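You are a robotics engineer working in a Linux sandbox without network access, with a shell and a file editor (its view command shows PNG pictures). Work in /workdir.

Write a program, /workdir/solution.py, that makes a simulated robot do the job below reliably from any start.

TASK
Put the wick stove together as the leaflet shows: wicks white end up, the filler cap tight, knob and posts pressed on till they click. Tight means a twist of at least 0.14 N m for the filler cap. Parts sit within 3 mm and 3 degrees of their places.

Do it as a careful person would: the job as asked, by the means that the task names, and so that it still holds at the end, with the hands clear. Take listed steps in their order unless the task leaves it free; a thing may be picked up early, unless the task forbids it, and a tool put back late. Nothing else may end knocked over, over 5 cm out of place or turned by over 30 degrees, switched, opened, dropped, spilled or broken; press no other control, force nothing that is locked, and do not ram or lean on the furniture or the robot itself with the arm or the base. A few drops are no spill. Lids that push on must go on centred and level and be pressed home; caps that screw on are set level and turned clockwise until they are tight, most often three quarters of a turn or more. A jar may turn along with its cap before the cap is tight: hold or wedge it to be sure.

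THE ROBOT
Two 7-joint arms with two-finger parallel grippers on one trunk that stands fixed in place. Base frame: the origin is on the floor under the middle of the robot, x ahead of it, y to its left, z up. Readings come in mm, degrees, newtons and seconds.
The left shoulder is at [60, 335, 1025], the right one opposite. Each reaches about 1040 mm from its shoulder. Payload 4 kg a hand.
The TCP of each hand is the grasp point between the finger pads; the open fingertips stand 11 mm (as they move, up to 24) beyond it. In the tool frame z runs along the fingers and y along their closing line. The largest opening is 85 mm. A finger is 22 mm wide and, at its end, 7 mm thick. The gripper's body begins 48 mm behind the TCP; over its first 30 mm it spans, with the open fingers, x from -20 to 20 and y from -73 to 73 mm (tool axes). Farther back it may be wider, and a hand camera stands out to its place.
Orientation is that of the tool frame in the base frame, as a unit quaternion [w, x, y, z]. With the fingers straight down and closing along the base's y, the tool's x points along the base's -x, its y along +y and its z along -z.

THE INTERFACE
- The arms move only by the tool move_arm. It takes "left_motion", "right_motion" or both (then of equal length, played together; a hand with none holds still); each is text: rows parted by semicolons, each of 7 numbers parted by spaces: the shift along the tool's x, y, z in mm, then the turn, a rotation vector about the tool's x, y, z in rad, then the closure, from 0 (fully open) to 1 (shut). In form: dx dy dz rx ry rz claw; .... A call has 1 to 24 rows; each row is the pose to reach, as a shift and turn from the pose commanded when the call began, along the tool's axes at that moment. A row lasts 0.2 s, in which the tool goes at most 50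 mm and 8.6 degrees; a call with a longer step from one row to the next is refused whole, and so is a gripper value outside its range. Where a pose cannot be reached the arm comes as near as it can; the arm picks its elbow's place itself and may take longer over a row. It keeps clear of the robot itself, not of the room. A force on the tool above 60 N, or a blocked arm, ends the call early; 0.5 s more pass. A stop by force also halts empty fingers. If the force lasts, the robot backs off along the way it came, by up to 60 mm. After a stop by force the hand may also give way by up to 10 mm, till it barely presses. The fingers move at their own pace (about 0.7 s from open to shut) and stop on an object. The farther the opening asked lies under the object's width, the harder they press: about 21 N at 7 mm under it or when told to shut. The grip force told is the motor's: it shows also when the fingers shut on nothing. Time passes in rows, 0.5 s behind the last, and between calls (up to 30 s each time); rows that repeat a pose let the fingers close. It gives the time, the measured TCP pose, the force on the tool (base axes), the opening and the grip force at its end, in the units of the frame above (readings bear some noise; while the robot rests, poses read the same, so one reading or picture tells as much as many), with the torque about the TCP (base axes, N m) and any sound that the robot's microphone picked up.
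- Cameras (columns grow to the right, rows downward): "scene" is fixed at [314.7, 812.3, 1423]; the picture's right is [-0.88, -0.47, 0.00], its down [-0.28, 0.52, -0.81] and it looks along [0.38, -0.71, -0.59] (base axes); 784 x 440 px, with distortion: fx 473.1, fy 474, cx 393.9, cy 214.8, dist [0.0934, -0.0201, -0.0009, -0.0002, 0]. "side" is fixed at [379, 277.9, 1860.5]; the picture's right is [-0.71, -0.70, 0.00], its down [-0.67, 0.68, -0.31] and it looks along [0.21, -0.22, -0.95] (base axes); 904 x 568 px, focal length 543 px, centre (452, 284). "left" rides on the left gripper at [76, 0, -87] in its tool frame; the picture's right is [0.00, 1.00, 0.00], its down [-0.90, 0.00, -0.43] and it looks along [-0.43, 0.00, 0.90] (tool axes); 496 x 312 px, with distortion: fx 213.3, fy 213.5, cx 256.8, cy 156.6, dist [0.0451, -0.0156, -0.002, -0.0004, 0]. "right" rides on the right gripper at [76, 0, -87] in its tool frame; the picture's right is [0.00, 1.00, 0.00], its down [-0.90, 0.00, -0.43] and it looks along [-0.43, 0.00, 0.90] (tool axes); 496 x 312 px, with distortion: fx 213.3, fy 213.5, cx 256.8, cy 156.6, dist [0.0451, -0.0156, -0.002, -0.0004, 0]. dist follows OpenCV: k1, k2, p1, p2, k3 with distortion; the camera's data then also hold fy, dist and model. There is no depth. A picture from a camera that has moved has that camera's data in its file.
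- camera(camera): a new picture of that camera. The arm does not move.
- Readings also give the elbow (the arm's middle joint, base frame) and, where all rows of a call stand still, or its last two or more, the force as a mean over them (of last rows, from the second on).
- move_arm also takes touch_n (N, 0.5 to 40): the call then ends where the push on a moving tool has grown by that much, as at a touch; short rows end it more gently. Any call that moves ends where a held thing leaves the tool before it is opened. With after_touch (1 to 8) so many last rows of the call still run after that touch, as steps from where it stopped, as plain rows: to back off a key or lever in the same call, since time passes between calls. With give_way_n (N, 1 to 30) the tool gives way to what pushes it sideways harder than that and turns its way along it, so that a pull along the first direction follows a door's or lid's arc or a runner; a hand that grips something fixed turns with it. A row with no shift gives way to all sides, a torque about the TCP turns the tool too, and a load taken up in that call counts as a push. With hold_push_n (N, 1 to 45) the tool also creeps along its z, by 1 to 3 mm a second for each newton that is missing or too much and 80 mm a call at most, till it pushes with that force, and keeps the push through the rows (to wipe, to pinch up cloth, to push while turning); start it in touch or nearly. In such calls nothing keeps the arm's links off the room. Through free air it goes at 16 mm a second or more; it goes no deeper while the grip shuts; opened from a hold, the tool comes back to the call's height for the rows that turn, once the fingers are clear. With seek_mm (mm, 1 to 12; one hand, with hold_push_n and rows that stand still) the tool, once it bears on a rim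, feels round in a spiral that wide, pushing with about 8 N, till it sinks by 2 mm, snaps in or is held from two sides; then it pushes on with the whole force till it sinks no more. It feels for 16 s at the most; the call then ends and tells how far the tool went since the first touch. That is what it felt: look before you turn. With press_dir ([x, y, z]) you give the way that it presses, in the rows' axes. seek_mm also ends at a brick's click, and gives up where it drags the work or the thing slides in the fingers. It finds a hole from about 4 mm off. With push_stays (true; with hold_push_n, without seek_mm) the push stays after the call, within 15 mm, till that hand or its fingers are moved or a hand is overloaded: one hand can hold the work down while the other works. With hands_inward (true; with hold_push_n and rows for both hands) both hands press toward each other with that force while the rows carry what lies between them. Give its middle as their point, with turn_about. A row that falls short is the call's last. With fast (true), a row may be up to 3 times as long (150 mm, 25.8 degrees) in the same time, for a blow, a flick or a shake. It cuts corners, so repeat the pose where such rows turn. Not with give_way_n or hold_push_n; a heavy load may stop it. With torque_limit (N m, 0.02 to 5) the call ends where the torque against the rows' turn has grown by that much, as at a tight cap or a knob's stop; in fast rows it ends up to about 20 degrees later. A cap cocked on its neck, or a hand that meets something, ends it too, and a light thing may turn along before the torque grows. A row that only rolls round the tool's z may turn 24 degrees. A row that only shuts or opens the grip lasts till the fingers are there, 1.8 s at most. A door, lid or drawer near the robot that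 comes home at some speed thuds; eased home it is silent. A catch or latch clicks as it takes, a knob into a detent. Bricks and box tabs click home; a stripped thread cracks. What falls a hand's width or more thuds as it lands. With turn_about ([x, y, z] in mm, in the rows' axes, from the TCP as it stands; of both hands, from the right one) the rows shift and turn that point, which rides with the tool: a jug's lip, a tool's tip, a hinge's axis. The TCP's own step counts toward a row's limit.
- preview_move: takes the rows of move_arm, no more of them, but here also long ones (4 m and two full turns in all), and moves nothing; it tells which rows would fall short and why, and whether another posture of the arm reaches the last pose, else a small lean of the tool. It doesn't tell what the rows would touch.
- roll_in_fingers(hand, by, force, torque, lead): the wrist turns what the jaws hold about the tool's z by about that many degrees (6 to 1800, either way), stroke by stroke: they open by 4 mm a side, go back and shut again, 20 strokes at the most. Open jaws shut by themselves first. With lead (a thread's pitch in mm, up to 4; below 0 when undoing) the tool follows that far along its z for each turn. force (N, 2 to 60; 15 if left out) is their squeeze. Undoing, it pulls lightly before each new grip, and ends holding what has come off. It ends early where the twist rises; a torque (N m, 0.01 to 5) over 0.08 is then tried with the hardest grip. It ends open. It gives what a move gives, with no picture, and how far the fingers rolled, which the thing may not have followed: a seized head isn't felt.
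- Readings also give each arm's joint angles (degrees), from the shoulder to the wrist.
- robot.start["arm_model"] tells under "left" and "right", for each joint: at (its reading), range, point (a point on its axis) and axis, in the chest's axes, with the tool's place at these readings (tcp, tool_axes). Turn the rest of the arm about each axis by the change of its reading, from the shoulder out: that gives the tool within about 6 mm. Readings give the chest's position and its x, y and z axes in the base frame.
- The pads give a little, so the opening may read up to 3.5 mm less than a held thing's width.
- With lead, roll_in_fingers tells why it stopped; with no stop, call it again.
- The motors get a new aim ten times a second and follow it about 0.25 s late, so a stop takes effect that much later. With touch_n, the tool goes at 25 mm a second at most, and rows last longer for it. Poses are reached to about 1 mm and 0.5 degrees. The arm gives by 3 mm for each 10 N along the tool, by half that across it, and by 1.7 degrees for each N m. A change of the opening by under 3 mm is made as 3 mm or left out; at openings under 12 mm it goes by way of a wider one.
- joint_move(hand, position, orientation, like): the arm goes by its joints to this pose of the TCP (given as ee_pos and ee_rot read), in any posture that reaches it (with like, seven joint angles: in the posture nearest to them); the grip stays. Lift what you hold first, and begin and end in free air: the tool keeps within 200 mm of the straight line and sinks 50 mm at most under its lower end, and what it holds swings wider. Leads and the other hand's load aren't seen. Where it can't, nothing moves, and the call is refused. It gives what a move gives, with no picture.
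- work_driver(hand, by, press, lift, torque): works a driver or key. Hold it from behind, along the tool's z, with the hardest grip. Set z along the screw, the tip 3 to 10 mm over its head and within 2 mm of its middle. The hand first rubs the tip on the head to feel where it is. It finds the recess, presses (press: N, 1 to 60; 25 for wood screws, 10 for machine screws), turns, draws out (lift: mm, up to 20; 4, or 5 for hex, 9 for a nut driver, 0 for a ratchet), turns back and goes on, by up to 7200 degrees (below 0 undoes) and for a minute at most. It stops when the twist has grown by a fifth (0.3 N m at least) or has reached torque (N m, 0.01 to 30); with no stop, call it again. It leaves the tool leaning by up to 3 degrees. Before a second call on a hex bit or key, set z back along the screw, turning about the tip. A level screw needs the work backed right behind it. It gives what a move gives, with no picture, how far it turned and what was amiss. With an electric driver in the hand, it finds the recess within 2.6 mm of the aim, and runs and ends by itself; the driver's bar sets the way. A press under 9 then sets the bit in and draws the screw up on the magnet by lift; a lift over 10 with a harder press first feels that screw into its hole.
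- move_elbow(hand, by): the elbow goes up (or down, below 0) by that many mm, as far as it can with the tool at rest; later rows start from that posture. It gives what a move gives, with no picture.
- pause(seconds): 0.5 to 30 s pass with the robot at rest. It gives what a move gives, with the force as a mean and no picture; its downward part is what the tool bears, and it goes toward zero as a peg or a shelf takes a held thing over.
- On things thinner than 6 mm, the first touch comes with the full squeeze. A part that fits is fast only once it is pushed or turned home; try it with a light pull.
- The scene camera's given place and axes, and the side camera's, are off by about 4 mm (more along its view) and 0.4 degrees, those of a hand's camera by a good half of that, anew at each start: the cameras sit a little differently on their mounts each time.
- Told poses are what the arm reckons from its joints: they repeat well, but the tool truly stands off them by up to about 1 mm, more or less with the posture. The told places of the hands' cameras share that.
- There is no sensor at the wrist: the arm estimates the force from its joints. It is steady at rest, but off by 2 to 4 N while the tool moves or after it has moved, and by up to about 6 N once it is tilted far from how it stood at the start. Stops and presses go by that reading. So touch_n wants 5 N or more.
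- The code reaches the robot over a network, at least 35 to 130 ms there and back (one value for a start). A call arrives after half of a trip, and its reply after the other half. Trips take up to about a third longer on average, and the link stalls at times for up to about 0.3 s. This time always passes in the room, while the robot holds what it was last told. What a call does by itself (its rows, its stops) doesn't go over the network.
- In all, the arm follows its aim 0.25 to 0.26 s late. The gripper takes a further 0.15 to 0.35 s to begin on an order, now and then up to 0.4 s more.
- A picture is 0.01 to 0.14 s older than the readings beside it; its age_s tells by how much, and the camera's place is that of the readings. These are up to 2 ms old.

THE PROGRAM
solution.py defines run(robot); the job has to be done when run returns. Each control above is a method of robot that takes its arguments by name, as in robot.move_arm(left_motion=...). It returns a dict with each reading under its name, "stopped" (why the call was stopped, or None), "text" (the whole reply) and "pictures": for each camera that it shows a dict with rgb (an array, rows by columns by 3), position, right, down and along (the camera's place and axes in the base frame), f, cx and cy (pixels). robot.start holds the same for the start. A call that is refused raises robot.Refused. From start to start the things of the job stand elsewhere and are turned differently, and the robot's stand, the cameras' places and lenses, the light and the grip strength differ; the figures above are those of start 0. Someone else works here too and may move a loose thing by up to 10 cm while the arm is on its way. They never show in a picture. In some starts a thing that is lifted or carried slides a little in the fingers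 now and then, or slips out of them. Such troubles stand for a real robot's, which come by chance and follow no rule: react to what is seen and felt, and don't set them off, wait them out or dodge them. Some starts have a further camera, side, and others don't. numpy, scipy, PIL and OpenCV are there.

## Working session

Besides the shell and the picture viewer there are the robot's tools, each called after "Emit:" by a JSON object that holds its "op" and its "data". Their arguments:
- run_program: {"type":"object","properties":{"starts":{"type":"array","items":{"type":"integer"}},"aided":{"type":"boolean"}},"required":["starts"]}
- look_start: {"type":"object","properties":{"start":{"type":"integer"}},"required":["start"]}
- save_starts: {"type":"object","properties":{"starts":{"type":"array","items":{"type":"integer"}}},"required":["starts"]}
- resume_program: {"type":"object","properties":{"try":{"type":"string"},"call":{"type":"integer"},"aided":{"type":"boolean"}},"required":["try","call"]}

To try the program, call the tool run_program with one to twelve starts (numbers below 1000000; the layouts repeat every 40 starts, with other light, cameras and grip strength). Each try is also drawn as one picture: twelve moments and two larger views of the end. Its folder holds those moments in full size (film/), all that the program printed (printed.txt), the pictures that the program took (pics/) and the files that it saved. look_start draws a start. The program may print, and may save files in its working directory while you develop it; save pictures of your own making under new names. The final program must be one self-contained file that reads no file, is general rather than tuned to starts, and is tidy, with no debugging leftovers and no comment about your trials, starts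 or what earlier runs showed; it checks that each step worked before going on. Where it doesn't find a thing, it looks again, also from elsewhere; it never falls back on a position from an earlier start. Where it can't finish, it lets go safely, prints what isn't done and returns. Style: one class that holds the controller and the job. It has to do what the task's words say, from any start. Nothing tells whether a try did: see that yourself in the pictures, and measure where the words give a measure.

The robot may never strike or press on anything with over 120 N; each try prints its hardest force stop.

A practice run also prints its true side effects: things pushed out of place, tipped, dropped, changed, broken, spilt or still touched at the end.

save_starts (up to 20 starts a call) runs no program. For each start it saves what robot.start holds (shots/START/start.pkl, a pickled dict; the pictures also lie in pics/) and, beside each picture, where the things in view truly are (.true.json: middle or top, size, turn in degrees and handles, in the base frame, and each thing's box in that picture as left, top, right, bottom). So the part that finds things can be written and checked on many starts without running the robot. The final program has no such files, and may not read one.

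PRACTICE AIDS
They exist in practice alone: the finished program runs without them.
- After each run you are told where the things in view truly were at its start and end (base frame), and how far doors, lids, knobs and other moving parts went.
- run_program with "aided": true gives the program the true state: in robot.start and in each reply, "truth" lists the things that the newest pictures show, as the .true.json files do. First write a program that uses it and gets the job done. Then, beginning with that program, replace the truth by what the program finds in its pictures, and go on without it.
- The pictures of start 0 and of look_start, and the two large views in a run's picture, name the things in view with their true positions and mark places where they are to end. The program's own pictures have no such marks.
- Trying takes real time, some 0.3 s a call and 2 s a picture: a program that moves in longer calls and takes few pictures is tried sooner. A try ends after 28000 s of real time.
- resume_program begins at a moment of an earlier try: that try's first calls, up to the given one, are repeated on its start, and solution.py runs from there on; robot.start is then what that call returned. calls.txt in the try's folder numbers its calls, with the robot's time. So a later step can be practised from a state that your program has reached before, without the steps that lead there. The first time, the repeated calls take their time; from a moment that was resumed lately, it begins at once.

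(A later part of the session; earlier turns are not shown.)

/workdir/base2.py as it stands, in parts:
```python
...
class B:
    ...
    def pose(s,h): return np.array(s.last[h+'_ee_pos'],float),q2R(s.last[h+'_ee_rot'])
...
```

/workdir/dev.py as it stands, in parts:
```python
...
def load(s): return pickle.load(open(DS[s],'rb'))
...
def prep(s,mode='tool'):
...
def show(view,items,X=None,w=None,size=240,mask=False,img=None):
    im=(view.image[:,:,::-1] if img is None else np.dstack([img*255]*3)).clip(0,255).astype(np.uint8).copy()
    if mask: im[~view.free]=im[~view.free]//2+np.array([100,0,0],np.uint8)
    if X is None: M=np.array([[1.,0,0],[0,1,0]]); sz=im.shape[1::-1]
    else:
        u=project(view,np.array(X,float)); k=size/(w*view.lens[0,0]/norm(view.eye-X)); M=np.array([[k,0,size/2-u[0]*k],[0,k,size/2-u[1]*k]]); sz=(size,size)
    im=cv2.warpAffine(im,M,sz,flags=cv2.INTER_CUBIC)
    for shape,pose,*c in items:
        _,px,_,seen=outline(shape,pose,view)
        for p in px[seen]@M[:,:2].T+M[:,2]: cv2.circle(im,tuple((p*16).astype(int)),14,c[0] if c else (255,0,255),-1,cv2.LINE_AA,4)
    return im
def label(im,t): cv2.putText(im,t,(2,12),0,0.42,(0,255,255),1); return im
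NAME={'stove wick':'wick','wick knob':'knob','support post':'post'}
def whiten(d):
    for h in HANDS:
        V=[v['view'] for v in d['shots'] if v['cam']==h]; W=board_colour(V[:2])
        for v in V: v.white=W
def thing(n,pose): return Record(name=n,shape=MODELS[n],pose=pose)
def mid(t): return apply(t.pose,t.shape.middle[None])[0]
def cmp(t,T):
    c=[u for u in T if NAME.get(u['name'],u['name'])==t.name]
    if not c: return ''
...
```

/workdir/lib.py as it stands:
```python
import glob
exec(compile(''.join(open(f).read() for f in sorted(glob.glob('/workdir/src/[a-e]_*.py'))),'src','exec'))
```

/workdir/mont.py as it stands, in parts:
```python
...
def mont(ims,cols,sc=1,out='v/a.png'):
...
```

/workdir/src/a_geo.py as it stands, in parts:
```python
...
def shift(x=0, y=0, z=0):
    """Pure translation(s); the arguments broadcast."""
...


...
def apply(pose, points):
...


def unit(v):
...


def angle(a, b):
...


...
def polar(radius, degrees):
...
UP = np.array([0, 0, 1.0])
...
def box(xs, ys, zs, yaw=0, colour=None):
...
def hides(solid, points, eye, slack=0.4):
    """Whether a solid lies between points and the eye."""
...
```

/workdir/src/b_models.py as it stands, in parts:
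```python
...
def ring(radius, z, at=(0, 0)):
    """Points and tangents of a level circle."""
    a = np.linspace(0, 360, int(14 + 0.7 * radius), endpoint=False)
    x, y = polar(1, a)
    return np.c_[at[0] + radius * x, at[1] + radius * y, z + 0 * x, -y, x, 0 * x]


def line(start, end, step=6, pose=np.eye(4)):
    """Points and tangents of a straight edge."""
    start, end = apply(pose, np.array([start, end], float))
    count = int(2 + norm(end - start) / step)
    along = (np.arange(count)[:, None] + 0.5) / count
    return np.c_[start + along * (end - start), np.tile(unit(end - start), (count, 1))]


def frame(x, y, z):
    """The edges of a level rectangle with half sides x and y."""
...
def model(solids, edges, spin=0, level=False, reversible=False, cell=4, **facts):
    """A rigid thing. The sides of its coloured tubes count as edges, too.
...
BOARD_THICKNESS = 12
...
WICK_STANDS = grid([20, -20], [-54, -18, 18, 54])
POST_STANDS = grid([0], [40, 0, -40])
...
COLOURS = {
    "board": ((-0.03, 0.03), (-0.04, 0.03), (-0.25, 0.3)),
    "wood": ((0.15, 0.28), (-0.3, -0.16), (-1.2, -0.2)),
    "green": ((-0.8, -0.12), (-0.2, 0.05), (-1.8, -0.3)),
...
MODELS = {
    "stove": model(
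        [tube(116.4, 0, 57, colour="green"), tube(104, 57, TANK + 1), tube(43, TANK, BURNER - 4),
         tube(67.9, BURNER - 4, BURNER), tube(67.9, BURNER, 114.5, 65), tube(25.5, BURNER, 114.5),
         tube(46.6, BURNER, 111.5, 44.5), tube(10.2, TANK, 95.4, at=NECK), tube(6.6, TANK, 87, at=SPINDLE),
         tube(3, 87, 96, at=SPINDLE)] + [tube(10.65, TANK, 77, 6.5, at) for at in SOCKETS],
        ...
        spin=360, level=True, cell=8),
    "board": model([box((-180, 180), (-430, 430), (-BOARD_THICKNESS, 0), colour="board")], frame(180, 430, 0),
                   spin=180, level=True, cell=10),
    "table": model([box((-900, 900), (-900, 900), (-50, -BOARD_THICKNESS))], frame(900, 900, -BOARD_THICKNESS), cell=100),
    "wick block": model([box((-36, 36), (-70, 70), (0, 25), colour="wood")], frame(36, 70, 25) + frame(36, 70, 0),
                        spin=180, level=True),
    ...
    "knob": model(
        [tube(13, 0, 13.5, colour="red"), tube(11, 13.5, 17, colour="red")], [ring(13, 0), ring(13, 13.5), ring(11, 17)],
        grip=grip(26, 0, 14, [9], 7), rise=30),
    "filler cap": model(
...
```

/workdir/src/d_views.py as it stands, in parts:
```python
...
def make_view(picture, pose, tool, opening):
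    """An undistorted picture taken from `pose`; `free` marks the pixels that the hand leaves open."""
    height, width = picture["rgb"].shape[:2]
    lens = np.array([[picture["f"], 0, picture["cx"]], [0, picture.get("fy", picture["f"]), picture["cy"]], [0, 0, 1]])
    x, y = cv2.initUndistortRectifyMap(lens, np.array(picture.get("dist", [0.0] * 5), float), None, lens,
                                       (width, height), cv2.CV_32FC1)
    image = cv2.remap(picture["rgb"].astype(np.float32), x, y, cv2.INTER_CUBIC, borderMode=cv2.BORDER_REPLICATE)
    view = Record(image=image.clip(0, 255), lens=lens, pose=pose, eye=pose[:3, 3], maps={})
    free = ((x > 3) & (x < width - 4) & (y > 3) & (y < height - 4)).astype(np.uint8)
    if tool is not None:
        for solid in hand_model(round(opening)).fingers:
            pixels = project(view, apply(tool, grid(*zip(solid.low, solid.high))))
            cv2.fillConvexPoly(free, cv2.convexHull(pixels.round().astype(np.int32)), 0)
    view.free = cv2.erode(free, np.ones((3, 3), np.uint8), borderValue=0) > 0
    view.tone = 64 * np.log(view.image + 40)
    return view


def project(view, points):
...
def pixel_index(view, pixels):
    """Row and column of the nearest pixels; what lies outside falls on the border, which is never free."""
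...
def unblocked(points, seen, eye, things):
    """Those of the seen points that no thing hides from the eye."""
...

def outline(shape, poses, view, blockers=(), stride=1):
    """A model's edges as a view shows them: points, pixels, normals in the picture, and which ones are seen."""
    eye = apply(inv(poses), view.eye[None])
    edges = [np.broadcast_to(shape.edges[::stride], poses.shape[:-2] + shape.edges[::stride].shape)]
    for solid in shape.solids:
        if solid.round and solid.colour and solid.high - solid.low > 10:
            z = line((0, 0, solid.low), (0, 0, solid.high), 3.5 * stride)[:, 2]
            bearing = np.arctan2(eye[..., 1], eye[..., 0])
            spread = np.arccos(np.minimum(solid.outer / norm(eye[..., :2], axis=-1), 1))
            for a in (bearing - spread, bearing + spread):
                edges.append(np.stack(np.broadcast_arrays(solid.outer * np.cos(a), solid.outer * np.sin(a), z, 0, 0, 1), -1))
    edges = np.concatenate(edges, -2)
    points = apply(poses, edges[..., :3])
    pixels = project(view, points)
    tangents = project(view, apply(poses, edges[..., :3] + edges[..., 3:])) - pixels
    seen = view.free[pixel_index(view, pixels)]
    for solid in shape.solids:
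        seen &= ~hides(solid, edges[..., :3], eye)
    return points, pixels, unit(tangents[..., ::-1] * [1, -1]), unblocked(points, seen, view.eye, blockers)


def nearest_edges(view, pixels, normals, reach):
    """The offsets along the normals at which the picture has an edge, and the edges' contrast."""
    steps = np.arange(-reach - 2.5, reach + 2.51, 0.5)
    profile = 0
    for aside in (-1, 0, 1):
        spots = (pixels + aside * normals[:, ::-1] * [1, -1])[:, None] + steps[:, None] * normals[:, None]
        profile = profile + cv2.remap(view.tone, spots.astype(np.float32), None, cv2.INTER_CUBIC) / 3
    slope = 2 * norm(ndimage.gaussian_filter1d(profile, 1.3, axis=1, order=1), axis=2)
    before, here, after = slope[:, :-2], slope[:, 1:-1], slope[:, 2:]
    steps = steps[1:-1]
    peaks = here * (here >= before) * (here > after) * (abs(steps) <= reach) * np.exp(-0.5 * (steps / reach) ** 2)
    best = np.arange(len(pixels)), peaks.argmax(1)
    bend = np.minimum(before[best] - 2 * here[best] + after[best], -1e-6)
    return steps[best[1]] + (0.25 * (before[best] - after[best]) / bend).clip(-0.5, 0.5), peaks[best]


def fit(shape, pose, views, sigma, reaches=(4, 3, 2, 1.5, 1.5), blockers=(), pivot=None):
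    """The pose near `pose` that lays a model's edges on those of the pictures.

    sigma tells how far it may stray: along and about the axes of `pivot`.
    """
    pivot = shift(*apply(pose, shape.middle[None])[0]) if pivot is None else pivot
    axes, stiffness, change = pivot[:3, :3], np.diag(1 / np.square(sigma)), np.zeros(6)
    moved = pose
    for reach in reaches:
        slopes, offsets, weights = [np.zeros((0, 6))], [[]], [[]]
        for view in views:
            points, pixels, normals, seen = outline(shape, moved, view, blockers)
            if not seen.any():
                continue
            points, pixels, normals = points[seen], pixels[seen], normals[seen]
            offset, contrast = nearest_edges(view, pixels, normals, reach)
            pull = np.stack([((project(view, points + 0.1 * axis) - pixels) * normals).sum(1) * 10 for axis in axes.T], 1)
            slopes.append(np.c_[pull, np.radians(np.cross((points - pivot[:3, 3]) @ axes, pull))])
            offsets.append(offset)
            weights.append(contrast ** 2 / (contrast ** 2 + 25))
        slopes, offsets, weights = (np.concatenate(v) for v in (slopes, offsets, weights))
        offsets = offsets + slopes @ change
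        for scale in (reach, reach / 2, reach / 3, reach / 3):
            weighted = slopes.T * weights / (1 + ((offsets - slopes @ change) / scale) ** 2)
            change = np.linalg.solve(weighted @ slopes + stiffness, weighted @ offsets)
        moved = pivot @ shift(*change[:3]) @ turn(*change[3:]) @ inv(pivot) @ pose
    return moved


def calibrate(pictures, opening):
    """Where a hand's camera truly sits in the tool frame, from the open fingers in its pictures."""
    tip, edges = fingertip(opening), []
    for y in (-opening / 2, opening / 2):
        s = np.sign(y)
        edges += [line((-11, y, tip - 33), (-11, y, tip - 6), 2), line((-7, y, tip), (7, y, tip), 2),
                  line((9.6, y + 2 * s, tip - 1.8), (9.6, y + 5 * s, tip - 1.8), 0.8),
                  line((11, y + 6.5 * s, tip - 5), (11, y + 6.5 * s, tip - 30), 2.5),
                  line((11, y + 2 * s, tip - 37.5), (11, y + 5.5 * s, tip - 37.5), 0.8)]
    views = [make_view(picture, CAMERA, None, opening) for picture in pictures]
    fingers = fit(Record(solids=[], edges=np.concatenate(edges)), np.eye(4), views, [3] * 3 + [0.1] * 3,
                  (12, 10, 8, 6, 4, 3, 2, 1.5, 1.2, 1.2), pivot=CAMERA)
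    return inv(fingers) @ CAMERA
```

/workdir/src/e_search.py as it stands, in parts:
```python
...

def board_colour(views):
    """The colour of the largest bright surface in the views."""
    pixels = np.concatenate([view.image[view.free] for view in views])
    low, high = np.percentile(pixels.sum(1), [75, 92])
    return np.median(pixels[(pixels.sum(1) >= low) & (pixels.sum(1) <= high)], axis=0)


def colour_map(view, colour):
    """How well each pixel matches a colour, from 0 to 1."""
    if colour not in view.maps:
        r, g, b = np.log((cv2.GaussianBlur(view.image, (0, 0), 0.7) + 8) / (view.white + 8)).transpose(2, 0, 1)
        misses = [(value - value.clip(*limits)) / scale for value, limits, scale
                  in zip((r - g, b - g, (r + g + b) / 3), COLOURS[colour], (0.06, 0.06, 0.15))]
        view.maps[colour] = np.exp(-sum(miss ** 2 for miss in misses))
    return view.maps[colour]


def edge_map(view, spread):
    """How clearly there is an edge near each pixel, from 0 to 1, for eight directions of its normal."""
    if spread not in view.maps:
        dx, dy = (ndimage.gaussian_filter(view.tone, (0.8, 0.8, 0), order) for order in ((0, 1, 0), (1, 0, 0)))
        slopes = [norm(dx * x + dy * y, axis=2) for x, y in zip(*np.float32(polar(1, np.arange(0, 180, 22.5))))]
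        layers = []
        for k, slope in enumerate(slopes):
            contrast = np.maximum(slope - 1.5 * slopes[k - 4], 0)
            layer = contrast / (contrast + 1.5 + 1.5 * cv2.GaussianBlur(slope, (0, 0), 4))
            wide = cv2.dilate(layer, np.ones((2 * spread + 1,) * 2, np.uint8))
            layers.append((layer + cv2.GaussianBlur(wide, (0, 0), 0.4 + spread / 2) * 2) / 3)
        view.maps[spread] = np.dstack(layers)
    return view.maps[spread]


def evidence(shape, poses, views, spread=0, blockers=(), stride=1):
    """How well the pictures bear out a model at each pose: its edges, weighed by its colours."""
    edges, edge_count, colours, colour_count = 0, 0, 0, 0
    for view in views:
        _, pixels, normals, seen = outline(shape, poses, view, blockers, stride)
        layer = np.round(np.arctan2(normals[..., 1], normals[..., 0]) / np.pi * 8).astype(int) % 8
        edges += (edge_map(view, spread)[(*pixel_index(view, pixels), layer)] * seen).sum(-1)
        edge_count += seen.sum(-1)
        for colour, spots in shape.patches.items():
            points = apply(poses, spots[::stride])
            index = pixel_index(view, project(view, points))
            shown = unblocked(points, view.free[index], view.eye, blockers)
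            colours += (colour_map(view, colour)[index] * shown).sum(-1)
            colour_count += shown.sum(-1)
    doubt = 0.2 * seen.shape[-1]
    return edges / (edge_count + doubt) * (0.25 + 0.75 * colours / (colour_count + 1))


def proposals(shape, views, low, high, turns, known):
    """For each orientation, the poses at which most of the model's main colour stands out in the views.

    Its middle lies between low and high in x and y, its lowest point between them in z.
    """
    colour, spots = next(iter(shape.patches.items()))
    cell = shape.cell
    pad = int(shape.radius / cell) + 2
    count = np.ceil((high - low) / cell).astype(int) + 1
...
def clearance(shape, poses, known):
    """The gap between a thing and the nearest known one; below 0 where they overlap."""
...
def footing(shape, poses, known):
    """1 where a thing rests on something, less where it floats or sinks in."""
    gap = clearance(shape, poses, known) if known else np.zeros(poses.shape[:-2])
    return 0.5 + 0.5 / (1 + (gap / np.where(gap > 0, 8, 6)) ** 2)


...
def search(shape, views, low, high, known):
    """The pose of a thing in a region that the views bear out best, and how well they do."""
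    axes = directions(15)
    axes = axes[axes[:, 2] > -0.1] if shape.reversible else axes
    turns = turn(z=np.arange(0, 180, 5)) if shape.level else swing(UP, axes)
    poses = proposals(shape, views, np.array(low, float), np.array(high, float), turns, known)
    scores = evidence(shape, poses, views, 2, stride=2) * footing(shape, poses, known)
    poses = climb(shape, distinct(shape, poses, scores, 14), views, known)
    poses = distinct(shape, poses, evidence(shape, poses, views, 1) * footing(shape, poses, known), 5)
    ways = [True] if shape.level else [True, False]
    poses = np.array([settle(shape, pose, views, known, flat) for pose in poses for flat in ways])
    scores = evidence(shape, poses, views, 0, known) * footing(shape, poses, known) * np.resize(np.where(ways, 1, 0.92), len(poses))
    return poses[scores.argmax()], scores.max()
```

```bash
cd /workdir; python3 - <<'EOF'
s=open('src/b_models.py').read()
s=s.replace('''    a = np.linspace(0, 360, int(14 + 0.7 * radius), endpoint=False)
    x, y = polar(1, a)
    return np.c_[at[0] + radius * x, at[1] + radius * y, z + 0 * x, -y, x, 0 * x]''','''    count = 2 * int(7 + 0.35 * radius)
    x, y = polar(radius, np.linspace(0, 360, count, endpoint=False))
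    return np.c_[at[0] + x, at[1] + y, z + 0 * x, 2 * np.pi / count * np.c_[-y, x, 0 * x]]''')
s=s.replace("np.tile(unit(end - start), (count, 1))","np.tile((end - start) / count, (count, 1))")
s=s.replace('"""Points and tangents of a level circle."""','"""Points on a level circle, each with the step to the next."""').replace('"""Points and tangents of a straight edge."""','"""Points on a straight edge, each with the step to the next."""')
i=s.index('    "board": model'); j=s.index('    "wick block": model')
s=s[:i]+'''    "bench": model([box((-225, 135), (-430, 430), (-BOARD_THICKNESS, 0)),
                    box((-250, 500), (-800, 470), (-50, -BOARD_THICKNESS))], frame(1, 1, 0), cell=100),
'''+s[j:]
s=s.replace('''    "board": ((-0.03, 0.03), (-0.04, 0.03), (-0.25, 0.3)),\n''','')
s=s.replace("[ring(13, 0), ring(13, 13.5), ring(11, 17)],","\n        [ring(13, 0), ring(13, 13.5), ring(11, 17), ring(3.2, 0)],").replace('"red")], \n','"red")],\n')
open('src/b_models.py','w').write(s)

s=open('src/d_views.py').read()
i=s.index('def outline('); j=s.index('def nearest_edges')
s=s[:i]+'''def outline(shape, poses, view, blockers=(), stride=1):
    """A model's edges as a view shows them, for one pose or many."""
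    eye = apply(inv(poses), view.eye[None])
    edges = [np.broadcast_to(shape.edges[::stride], poses.shape[:-2] + shape.edges[::stride].shape)]
    for solid in shape.solids:
        if solid.round and solid.colour and solid.high - solid.low > 8:
            side = line((0, 0, solid.low), (0, 0, solid.high), max(3, solid.outer / 8))[::stride]
            bearing = np.degrees(np.arctan2(eye[..., 1], eye[..., 0]))
            spread = np.degrees(np.arccos(np.minimum(solid.outer / norm(eye[..., :2], axis=-1), 1)))
            for a in (bearing - spread, bearing + spread):
                edges.append(np.stack(np.broadcast_arrays(*polar(solid.outer, a), *side.T[2:]), -1))
    edges = np.concatenate(edges, -2)
    points = apply(poses, edges[..., :3])
    pixels = project(view, points)
    steps = 10 * (project(view, apply(poses, edges[..., :3] + 0.1 * edges[..., 3:])) - pixels)
    exposed = unblocked(points, view.free[pixel_index(view, pixels)], view.eye, blockers)
    seen = exposed.copy()
    for solid in shape.solids:
        seen &= ~hides(solid, edges[..., :3], eye)
    full = norm(edges[..., 3:], axis=-1) * view.lens[0, 0] / norm(eye - shape.middle, axis=-1)
    return Record(points=points, pixels=pixels, normals=unit(steps[..., ::-1] * [1, -1]), seen=seen,
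                  lengths=norm(steps, axis=-1) * seen, exposed=(full * exposed).sum(-1), whole=full.sum(-1))


'''+s[j:]
s=s.replace('''            points, pixels, normals, seen = outline(shape, moved, view, blockers)
            if not seen.any():
                continue
            points, pixels, normals = points[seen], pixels[seen], normals[seen]
''','''            edges = outline(shape, moved, view, blockers)
            if not edges.seen.any():
                continue
            points, pixels, normals = edges.points[edges.seen], edges.pixels[edges.seen], edges.normals[edges.seen]
''').replace("weights.append(contrast ** 2 / (contrast ** 2 + 25))","weights.append(contrast ** 2 / (contrast ** 2 + 25) * np.minimum(edges.lengths[edges.seen] / 2, 1))")
open('src/d_views.py','w').write(s)

s=open('src/e_search.py').read()
i=s.index('def evidence('); j=s.index('def proposals')
s=s[:i]+'''def evidence(shape, poses, views, spread=0, blockers=(), stride=1):
    """How well the pictures bear out a model at each pose: its edges, weighed by its colours."""
    found, expected, colours, colour_count = 0, 0, 0, 1
    for view in views:
        edges = outline(shape, poses, view, blockers, stride)
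        layer = np.round(np.arctan2(edges.normals[..., 1], edges.normals[..., 0]) / np.pi * 8).astype(int) % 8
        found += (edge_map(view, spread)[(*pixel_index(view, edges.pixels), layer)] * edges.lengths).sum(-1)
        expected += (edges.lengths.sum(-1) + 0.5 * edges.exposed + 0.3 * edges.whole / len(views)) / 2
        for colour, spots in shape.patches.items():
            points = apply(poses, spots[::stride])
            index = pixel_index(view, project(view, points))
            shown = unblocked(points, view.free[index], view.eye, blockers)
            colours += (colour_map(view, colour)[index] * shown).sum(-1)
            colour_count += shown.sum(-1)
    return found / expected * (0.25 + 0.75 * colours / colour_count)


'''+s[j:]
i=s.index('def board_colour('); j=s.index('def colour_map')
s=s[:i]+'''def board_colour(views):
    """The colour of the largest bright surface in the views; its hue is taken where it isn't burnt out."""
    pixels = np.concatenate([view.image[view.free] for view in views])
    medians = []
    for some in (pixels, pixels[pixels.max(1) < 235]):
        low, high = np.percentile(some[:, 2], [78, 93])
        medians.append(np.median(some[(some[:, 2] >= low) & (some[:, 2] <= high)], axis=0))
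    return medians[1] * medians[0][2] / medians[1][2]


'''+s[j:]
s=s.replace('''    """1 where a thing rests on something, less where it floats or sinks in."""
    gap = clearance(shape, poses, known) if known else np.zeros(poses.shape[:-2])
    return 0.5 + 0.5 / (1 + (gap / np.where(gap > 0, 8, 6)) ** 2)
''','''    """1 where a thing stands or lies on something; less where it leans, floats or sinks in."""
    gap = clearance(shape, poses, known) if known else 0
    lean = abs((angle(poses[..., :3, 2], UP) + 45) % 90 - 45)
    return (0.5 + 0.5 / (1 + (gap / np.where(gap > 0, 8, 6)) ** 2)) * (1 - lean / 400)
''').replace("np.where(ways, 1, 0.92)","np.where(ways, 1, 0.95)")
open('src/e_search.py','w').write(s)
s=open('dev.py').read()
s=s.replace("_,px,_,seen=outline(shape,pose,view)","e=outline(shape,pose,view); px,seen=e.pixels,e.seen")
open('dev.py','w').write(s)
EOF
cat > x2.py <<'EOF'
from dev import *
import time,sys
PARTS=['heat shield','pan support','outer chimney','inner chimney','flame spreader','filler cap','knob']
def bad(t,T,tol,ttol):
    c=[u for u in T if NAME.get(u['name'],u['name'])==t.name]
    if not c: return False
    P=apply(t.pose,t.shape.points); m=(P.min(0)+P.max(0))/2; u=min(c,key=lambda u:norm(m-u['centre'])); a=angle(t.pose[:3,2],UP); b=u['tilt']
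    if t.shape.reversible: a,b=min(a,180-a),min(b,180-b)
    return norm(m-u['centre'])>tol or abs(a-b)>ttol
if __name__=='__main__':
  for s in map(int,sys.argv[1:]):
    d=prep(s); whiten(d)
    V=[v['view'] for v in d['shots'] if v['tag']=='survey' and v['phase']==0]
    S=np.r_[d['O']+[40,-20],742]; P=fit(MODELS['stove'],shift(*S),V+[v['view'] for v in d['shots'] if v['tag']=='stove'],[5,5,5,.01,.01,3]); S=P[:3,3]
    known=[thing('stove',P),thing('bench',P)]; out=f'{s} survey '
    for n in ['wick block','post block']+PARTS:
        lo,hi=(S+[-200,-400,0],S+[110,400,0]) if 'block' in n else (S+[-250,-600,-12],S+[280,470,0])
        P,sc=search(MODELS[n],V,lo,hi,known); t=thing(n,P); known.append(t); out+=f'{sc:.2f} '
        if bad(t,d['truth'][0],8,180): print(' S',s,n,f'{sc:.2f}',cmp(t,d['truth'][0]))
        if 'block' in n: known+=[thing(n[:4],P@shift(*p)) for p in (WICK_STANDS if n[0]=='w' else POST_STANDS)]
    out+=' close '
    for n in PARTS:
        vs=[v for v in d['shots'] if NAME.get(v['tag'],v['tag'])==n and v['phase']==0]; t=[t for t in known if t.name==n][0]
        c=np.array(vs[0]['of']['centre']); T=[u for v in vs[-1:] for u in v['truth']]
        t.pose,sc=search(t.shape,[v['view'] for v in vs],np.r_[c[:2]-60,S[2]-12],np.r_[c[:2]+60,S[2]],[k for k in known if k is not t]); out+=f'{sc:.2f} '
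        if bad(t,T,3.5,6): print(' C',s,n,f'{sc:.2f}',cmp(t,T))
    print(out); pickle.dump([(t.name,t.pose) for t in known],open(f'v/known{s}.pkl','wb'))
EOF
cat > both.sh <<'EOF'
export OMP_NUM_THREADS=1; python3 $1 9 27 5 13 15 > v/o1 2>&1 &  python3 $1 4 33 31 12 38 22 > v/o2 2>&1; wait; cat v/o1 v/o2
EOF
sh both.sh x2.py
```

```text
Traceback (most recent call last):
  File "/workdir/x2.py", line 12, in <module>
    d=prep(s); whiten(d)
  File "/workdir/dev.py", line 18, in prep
    d['mount'][h]=calibrate(V,V[0]['width'])
                  ~~~~~~~~~^^^^^^^^^^^^^^^^^
  File "src", line 447, in calibrate
  File "src", line 419, in fit
  File "src", line 387, in outline
AttributeError: 'types.SimpleNamespace' object has no attribute 'middle'
Traceback (most recent call last):
  File "/workdir/x2.py", line 12, in <module>
    d=prep(s); whiten(d)
  File "/workdir/dev.py", line 18, in prep
    d['mount'][h]=calibrate(V,V[0]['width'])
                  ~~~~~~~~~^^^^^^^^^^^^^^^^^
  File "src", line 447, in calibrate
  File "src", line 419, in fit
  File "src", line 387, in outline
AttributeError: 'types.SimpleNamespace' object has no attribute 'middle'
```

```bash
cd /workdir; sed -i 's/Record(solids=\[\], edges=np.concatenate(edges)), np.eye(4)/Record(solids=[], edges=np.concatenate(edges), middle=np.zeros(3)), np.eye(4)/' src/d_views.py; sh both.sh x2.py
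```

```text
 S 9 outer chimney 0.23 err [10.29 -1.17  4.38] tilt 0/10
 C 9 outer chimney 0.08 err [-22.78  19.79   8.63] tilt 6/0
 C 9 knob 0.27 err [ 1.25 -0.55  0.16] tilt 29/40
9 survey 0.48 0.41 0.37 0.49 0.23 0.45 0.48 0.27 0.38  close 0.35 0.53 0.08 0.38 0.46 0.29 0.27 
27 survey 0.50 0.32 0.37 0.45 0.40 0.36 0.52 0.42 0.48  close 0.36 0.50 0.33 0.26 0.45 0.26 0.48 
 S 5 pan support 0.09 err [-282.79 -570.77   81.44] tilt 83/0
5 survey 0.30 0.39 0.28 0.09 0.31 0.29 0.30 0.27 0.34  close 0.32 0.12 0.35 0.36 0.46 0.17 0.23 
 S 13 flame spreader 0.30 err [371.81 521.39   3.4 ] tilt 22/27
13 survey 0.49 0.33 0.36 0.48 0.40 0.36 0.30 0.48 0.54  close 0.33 0.52 0.37 0.33 0.35 0.34 0.46 
15 survey 0.46 0.40 0.31 0.43 0.38 0.38 0.47 0.33 0.43  close 0.26 0.44 0.34 0.37 0.40 0.24 0.46 
4 survey 0.53 0.36 0.44 0.43 0.31 0.48 0.42 0.36 0.49  close 0.36 0.46 0.22 0.40 0.46 0.28 0.52 
 C 33 flame spreader 0.34 err [ 0.21  1.38 -3.63] tilt 19/22
33 survey 0.46 0.43 0.39 0.47 0.33 0.44 0.28 0.20 0.42  close 0.36 0.44 0.31 0.37 0.34 0.27 0.45 
 C 31 filler cap 0.25 err [ 1.57  0.16 -2.66] tilt 17/26
31 survey 0.37 0.37 0.31 0.24 0.33 0.34 0.50 0.18 0.42  close 0.34 0.45 0.42 0.34 0.46 0.25 0.48 
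12 survey 0.46 0.34 0.36 0.52 0.36 0.43 0.60 0.47 0.57  close 0.30 0.55 0.30 0.37 0.48 0.24 0.50 
38 survey 0.51 0.26 0.35 0.55 0.43 0.45 0.48 0.32 0.44  close 0.38 0.54 0.35 0.37 0.44 0.31 0.44 
 S 22 heat shield 0.30 err [-307.98 -199.33   19.1 ] tilt 59/0
 C 22 knob 0.22 err [-0.88 -1.21  3.58] tilt 100/86
22 survey 0.48 0.38 0.30 0.46 0.32 0.41 0.41 0.30 0.35  close 0.30 0.47 0.31 0.33 0.47 0.26 0.22 
```

```bash
cd /workdir; cat > x3.py <<'EOF'
from dev import *
ims=[]
for s,n,col,ii in ((22,'heat shield','green',(2,3)),(5,'pan support','iron',(0,)),(13,'flame spreader','iron',(1,))):
    d=prep(s); whiten(d); V=[v['view'] for v in d['shots'] if v['tag']=='survey' and v['phase']==0]
    known=[thing(*k) for k in pickle.load(open(f'v/known{s}.pkl','rb'))]; S=known[0].pose[:3,3]
    P,sc=search(MODELS[n],V,S+[-250,-600,-12],S+[280,470,0],known[:15])
    for i in ii: ims+=[show(V[i],[(MODELS[n],P)]),show(V[i],[],img=colour_map(V[i],col)),show(V[i],[],img=edge_map(V[i],0).max(2))]
    print(V[0].white,V[2].white)
mont(ims,3)
EOF
python3 x3.py
```

```text
[183.56 180.87 147.26] [199.46 187.83 150.9 ]
[279.81 309.1  221.47] [242.1  216.37 175.  ]
[170.42 156.82 132.78] [162.82 151.77 131.8 ]
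```

View /workdir/v/a.png

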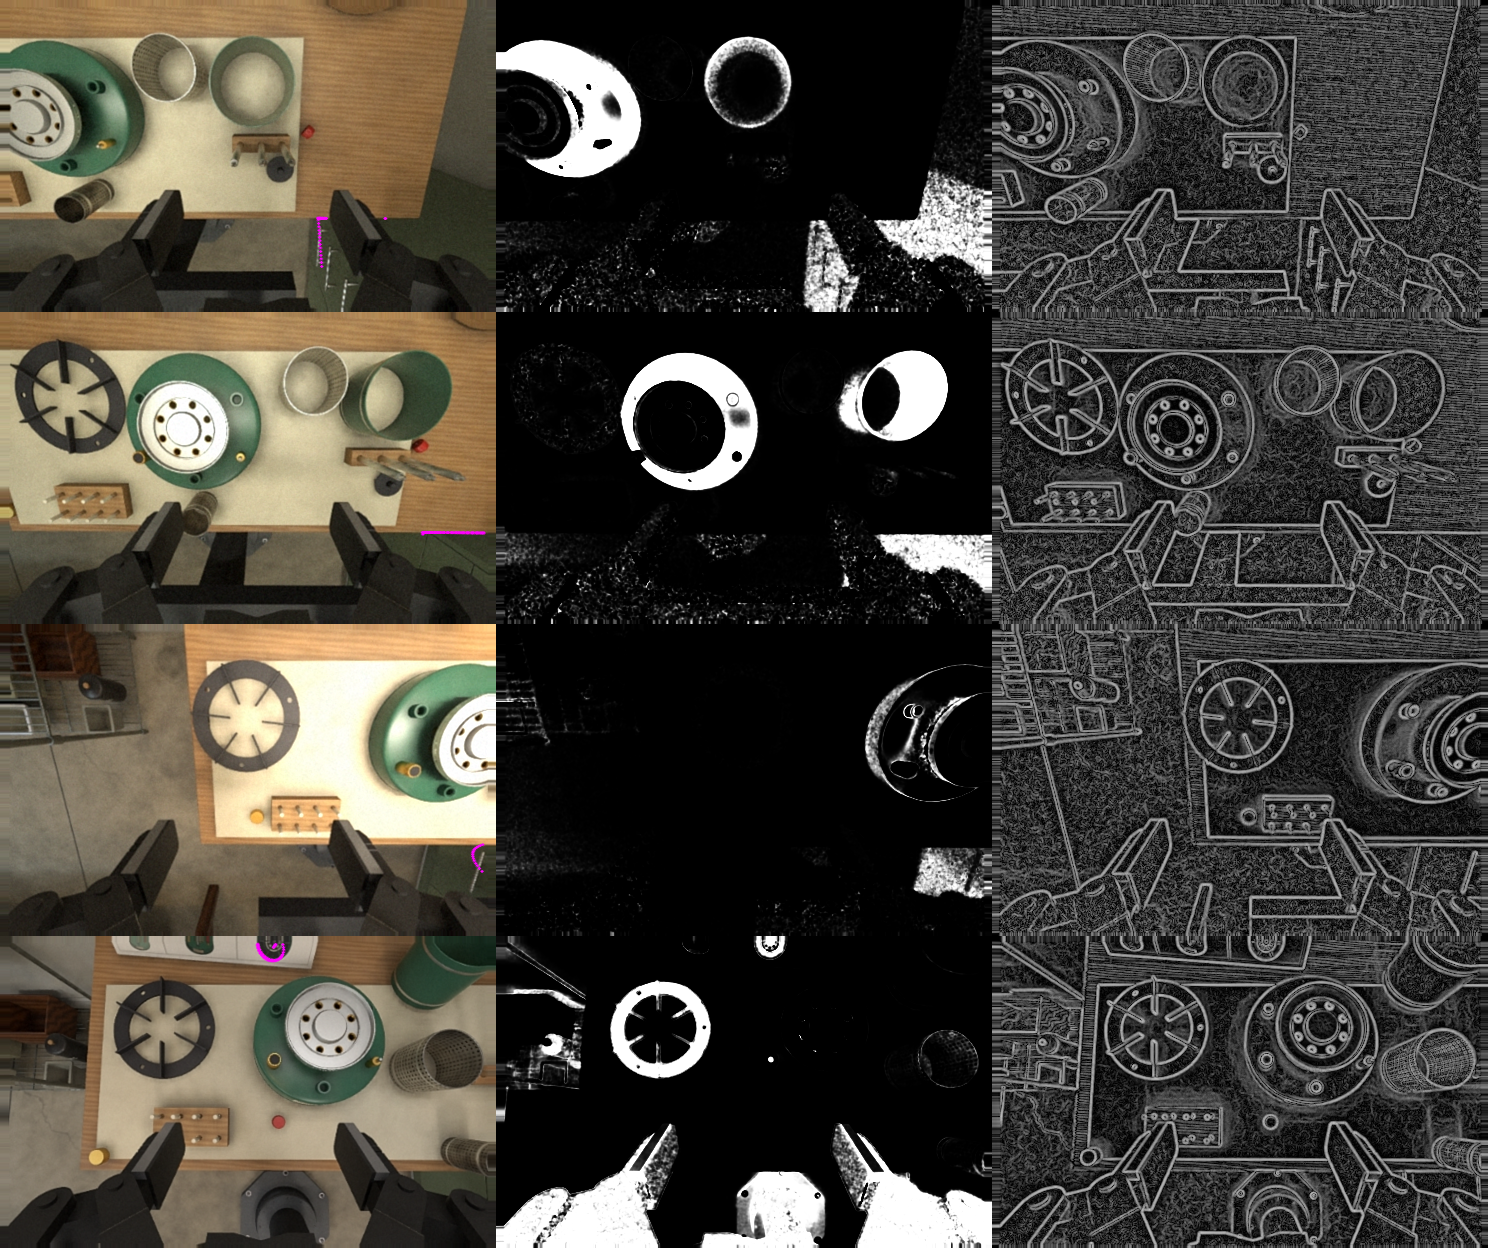

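```bash
cd /workdir; python3 - <<'EOF'
s=open('src/e_search.py').read()
i=s.index('def board_colour('); j=s.index('def colour_map')
s=s[:i]+'''def board_colour(views):
    """The colour of the largest bright surface in the views; if it is burnt out, its hue is taken from its shade."""
    pixels = np.concatenate([view.image[view.free] for view in views]) + 1
    low, high = np.percentile(pixels[:, 2], [76, 92])
    white = np.median(pixels[(pixels[:, 2] >= low) & (pixels[:, 2] <= high)], axis=0)
    shade = pixels[(pixels.max(1) < 240) & (pixels[:, 2] > 0.7 * white[2]) & (np.ptp(np.log(pixels / white), axis=1) < 0.2)]
    if white.max() > 245 and len(shade) > 100:
        white = np.median(shade / shade[:, 2:], axis=0) * white[2]
    return white


'''+s[j:]
i=s.index('        layers = []'); j=s.index('            wide = ')
s=s[:i]+'''        grain = cv2.GaussianBlur(np.min(slopes, axis=0), (0, 0), 4)
        layers = []
        for k, slope in enumerate(slopes):
            contrast = np.maximum(slope - slopes[k - 4] - 1.6 * grain, 0)
            layer = contrast / (contrast + 1.5 + cv2.GaussianBlur(slope, (0, 0), 4))
'''+s[j:]
s=s.replace("0.3 * edges.whole","0.5 * edges.whole")
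s=s.replace('''    lean = abs((angle(poses[..., :3, 2], UP) + 45) % 90 - 45)
    return (0.5 + 0.5 / (1 + (gap / np.where(gap > 0, 8, 6)) ** 2)) * (1 - lean / 400)''','''    lean = shape.radius * np.radians((angle(poses[..., :3, 2], UP) + 45) % 90 - 45)
    return (0.5 + 0.5 / (1 + (gap / np.where(gap > 0, 8, 6)) ** 2)) / (1 + (lean / 75) ** 2)''')
open('src/e_search.py','w').write(s)
s=open('src/d_views.py').read()
s=s.replace("view.tone = 64 * np.log(view.image + 40)","view.tone = 85 * np.log(view.image + 80)")
open('src/d_views.py','w').write(s)
EOF
sed -i 's/S+\[280,470,0\]/S+[190,470,0]/' x2.py; sh both.sh x2.py
```

```text
 S 9 outer chimney 0.25 err [10.22 -1.26  4.38] tilt 0/10
 C 9 outer chimney 0.12 err [-26.55  11.36   9.65] tilt 95/0
9 survey 0.53 0.45 0.41 0.54 0.25 0.51 0.52 0.30 0.40  close 0.37 0.56 0.12 0.42 0.48 0.33 0.32 
27 survey 0.54 0.35 0.40 0.55 0.43 0.39 0.57 0.44 0.53  close 0.38 0.53 0.36 0.28 0.48 0.28 0.51 
5 survey 0.56 0.49 0.29 0.51 0.43 0.44 0.50 0.40 0.35  close 0.31 0.47 0.37 0.39 0.47 0.27 0.24 
13 survey 0.53 0.35 0.38 0.60 0.42 0.37 0.32 0.51 0.59  close 0.34 0.55 0.40 0.35 0.37 0.35 0.49 
15 survey 0.51 0.44 0.34 0.50 0.42 0.42 0.51 0.37 0.49  close 0.28 0.49 0.38 0.39 0.42 0.25 0.48 
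 S 4 outer chimney 0.24 err [-415.1   219.59   21.91] tilt 68/9
4 survey 0.58 0.40 0.48 0.56 0.24 0.52 0.47 0.40 0.55  close 0.37 0.49 0.23 0.44 0.48 0.30 0.54 
 C 33 flame spreader 0.38 err [ 0.18  1.18 -3.53] tilt 19/22
33 survey 0.51 0.46 0.42 0.48 0.35 0.49 0.31 0.26 0.48  close 0.36 0.43 0.32 0.38 0.38 0.29 0.44 
 S 31 filler cap 0.20 err [ 10.03 -12.14  12.63] tilt 90/26
31 survey 0.42 0.43 0.28 0.25 0.35 0.36 0.53 0.20 0.48  close 0.33 0.46 0.42 0.35 0.46 0.27 0.52 
12 survey 0.49 0.38 0.38 0.60 0.39 0.45 0.63 0.51 0.62  close 0.31 0.59 0.32 0.39 0.49 0.25 0.53 
38 survey 0.55 0.28 0.40 0.60 0.47 0.49 0.52 0.36 0.50  close 0.39 0.56 0.38 0.40 0.47 0.33 0.47 
 C 22 knob 0.25 err [-0.69 -1.34  3.49] tilt 100/86
22 survey 0.53 0.43 0.32 0.49 0.35 0.45 0.44 0.31 0.35  close 0.34 0.51 0.34 0.37 0.48 0.26 0.25 
```

```bash
cd /workdir; cat > x4.py <<'EOF'
from x2 import *
ims=[]
for s in map(int,sys.argv[1:]):
    d=prep(s); whiten(d); known=[thing(*k) for k in pickle.load(open(f'v/known{s}.pkl','rb'))]; S=known[0].pose[:3,3]
    T=d['truth'][0]; W=[t for t in T if t['name']=='stove wick']
    gone=[W[0],W[7],W[3]]+[t for t in T if t['name']=='support post']
    known=[k for k in known if not(k.name in('wick','post') and min(norm(mid(k)[:2]-g['centre'][:2]) for g in gone)<10)]
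    V=[v['view'] for v in d['shots'] if v['tag']=='survey' and v['phase']==1]
    targets=[]
    for v in d['shots']:
        if v.get('phase')==1 and 'of' in v and not any(v['of'] is t for t in targets): targets.append(v['of'])
    for t in sorted(targets,key=lambda t:-max(t['size'][:2])-(t['name'] not in('stove wick','support post'))*500):
        n=NAME.get(t['name'],t['name']); vs=[v for v in d['shots'] if v.get('of') is t and v['phase']==1]; c=np.array(t['centre'])
        if n not in('wick','post'): known=[k for k in known if k.name!=n]
        t0=time.time(); P,s1=search(MODELS[n],V,np.r_[c[:2]-120,S[2]-12],np.r_[c[:2]+120,S[2]+116],known); a=thing(n,P); t1=time.time()-t0
        P,s2=search(MODELS[n],[v['view'] for v in vs],np.r_[c[:2]-25,S[2]-12],np.r_[c[:2]+25,S[2]+116],known); b=thing(n,P); known.append(b)
        b1,b2=bad(a,targets,10,180),bad(b,[t],3.5,7)
        print(s,f"{n:8.8} z{t['foot_top_z'][0]-742:.0f} T{t['tilt']} {s1:.2f} {s2:.2f} {t1:.0f}s",('S '+cmp(a,targets)) if b1 else '',('C '+cmp(b,[t])) if b2 else '')
        if b2: ims+=[label(show(v['view'],[(b.shape,b.pose)],c,max(t['size'])*1.5+30,200),f"{s} {n} {t['tilt']}") for v in vs]
pickle.dump(ims,open(f'v/ims{sys.argv[1]}.pkl','wb'))
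EOF
sh both.sh x4.py; python3 -c "
from dev import *
mont(pickle.load(open('v/ims9.pkl','rb'))+pickle.load(open('v/ims4.pkl','rb')),8)"
```

```text
9 outer ch z-12 T0 0.14 0.19 2s S err [-44.05 -14.82  22.97] tilt 76/0 
9 flame sp z0 T0 0.56 0.49 1s  
9 post     z0 T0 0.27 0.29 2s  
9 wick     z-1 T90 0.36 0.27 1s  
9 wick     z0 T0 0.35 0.18 1s  C err [-27.36  15.9  -24.47] tilt 107/0
9 wick     z0 T0 0.36 0.34 1s  
27 flame sp z0 T0 0.46 0.39 2s  
27 filler c z0 T180 0.42 0.29 1s  
27 post     z0 T0 0.17 0.25 2s S err [63.7   3.01 11.08] tilt 180/0 
27 wick     z0 T90 0.35 0.26 1s S err [105.25  64.99   6.53] tilt 75/90 
27 wick     z0 T0 0.37 0.32 1s S err [-44.3  -87.47 -28.56] tilt 90/0 C err [-0.48 -0.04 -1.31] tilt 180/0
27 wick     z0 T0 0.38 0.21 1s S err [ -44.38 -101.06  -28.46] tilt 90/0 C err [-0.16  3.85  0.3 ] tilt 174/0
5 post     z0 T0 0.31 0.36 2s  C err [ 1.5  -2.63 -1.04] tilt 180/0
5 wick     z0 T0 0.36 0.27 1s  C err [0.99 0.4  1.05] tilt 180/0
5 wick     z0 T0 0.34 0.28 2s  C err [1.11 0.39 1.15] tilt 180/0
5 wick     z116 T0 0.29 0.35 1s S err [134.48 -20.44 -27.3 ] tilt 90/0 
13 filler c z4 T0 0.40 0.34 1s  
13 post     z0 T0 0.17 0.33 2s S err [  6.93 -18.04  13.8 ] tilt 90/0 
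13 wick     z62 T0 0.29 0.22 1s S err [-21.99  55.29  23.78] tilt 90/90 
13 wick     z-2 T90 0.35 0.25 1s S err [-21.25  68.4   21.78] tilt 90/90 
13 wick     z115 T90 0.25 0.18 1s S err [118.62 -48.61 -80.05] tilt 76/90 
15 flame sp z-6 T21 0.43 0.36 2s  C err [ 1.24 -1.36 -3.51] tilt 23/21
15 inner ch z0 T0 0.43 0.40 1s  
15 filler c z0 T0 0.37 0.28 1s  
15 post     z-1 T90 0.30 0.18 2s S err [ 3.67 10.71  0.39] tilt 88/90 C err [ 6.08  9.47 15.18] tilt 82/90
15 wick     z0 T90 0.23 0.31 1s S err [-40.48  71.97  21.33] tilt 90/90 C err [ 0.16 -5.43  0.53] tilt 90/90
15 wick     z60 T90 0.26 0.22 1s S err [-78.48 -15.81  -5.15] tilt 90/90 C err [ 14.58 -33.73  46.99] tilt 79/90
15 wick     z109 T82 0.19 0.22 1s S err [-123.33  -92.54  -38.66] tilt 108/82 C err [-11.88  32.43 -51.2 ] tilt 90/82
4 inner ch z-1 T68 0.30 0.24 2s  
4 post     z-1 T45 0.16 0.15 2s S err [ -2.62 -70.71  13.06] tilt 90/45 C err [ 4.17  3.74 14.2 ] tilt 88/45
4 wick     z0 T0 0.40 0.24 1s  C err [ 0.63  0.19 -0.08] tilt 180/0
4 wick     z0 T0 0.40 0.31 1s  
4 wick     z-1 T90 0.35 0.21 1s  C err [27.93  3.67 42.48] tilt 117/90
33 post     z-1 T90 0.20 0.27 2s S err [ 84.71 -76.24   4.56] tilt 90/90 C err [ 8.59 -2.82  0.7 ] tilt 90/90
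33 wick     z0 T0 0.25 0.38 1s S err [ 74.16 135.23 -19.86] tilt 93/0 
33 wick     z62 T0 0.19 0.25 1s S err [ -86.02 -125.4   -17.42] tilt 90/0 C err [ -8.94  25.22 -62.51] tilt 61/0
33 wick     z0 T90 0.23 0.26 1s S err [-115.34   14.71  -11.52] tilt 90/90 
31 inner ch z0 T0 0.37 0.37 2s  
31 knob     z-3 T90 0.38 0.38 1s  
31 post     z-1 T90 0.19 0.30 2s S err [  14.18 -107.03   11.95] tilt 92/90 C err [-5.45  2.59  1.97] tilt 90/90
31 wick     z0 T0 0.30 0.22 1s S err [ 83.67  92.4  -19.01] tilt 92/0 C err [-26.71  -2.91 -26.  ] tilt 90/0
31 wick     z-1 T90 0.24 0.26 1s S err [95.31 45.66 -7.22] tilt 90/0 C err [-1.62 -6.81  2.22] tilt 90/90
31 wick     z-1 T90 0.30 0.25 1s S err [ 83.68  92.34 -19.2 ] tilt 91/0 C err [-4.95 17.42 36.73] tilt 180/90
12 post     z0 T0 0.31 0.31 2s  
12 wick     z25 T0 0.32 0.25 1s S err [ 47.87 -56.06 -30.66] tilt 90/0 C err [-33.23   3.01 -31.21] tilt 90/0
12 wick     z107 T0 0.38 0.35 1s S err [ -88.47  -45.   -133.77] tilt 90/0 
12 wick     z107 T0 0.38 0.30 2s S err [ -88.47  -43.6  -133.17] tilt 90/0 
38 inner ch z0 T0 0.46 0.39 2s  
38 post     z-1 T90 0.16 0.15 2s S err [-2.54 86.11 89.26] tilt 90/90 C err [-18.45  34.31  85.45] tilt 88/90
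38 wick     z0 T0 0.37 0.40 1s S err [130.82  97.91 -20.85] tilt 88/0 C err [-18.86 -35.79 -29.03] tilt 90/0
38 wick     z-2 T90 0.29 0.28 1s  C err [19.36 27.87 27.83] tilt 180/90
38 wick     z107 T0 0.35 0.27 1s  
22 inner ch z-6 T91 0.40 0.40 2s  
22 filler c z-3 T122 0.19 0.28 1s  
22 post     z-2 T44 0.24 0.14 2s S err [ 67.66 -16.74 -44.55] tilt 94/44 C err [  0.   -23.79 -54.7 ] tilt 90/44
22 wick     z0 T90 0.31 0.26 1s S err [111.92 100.67  13.17] tilt 90/90 C err [ 7.75 -8.34 28.38] tilt 1/90
22 wick     z-1 T102 0.26 0.24 1s S err [ -22.33 -108.9    10.73] tilt 90/102 C err [-6.34 -2.54  0.48] tilt 104/102
22 wick     z0 T0 0.30 0.19 1s S err [112.11 100.77  13.67] tilt 86/90 C err [  4.28  18.06 -30.44] tilt 90/0
```

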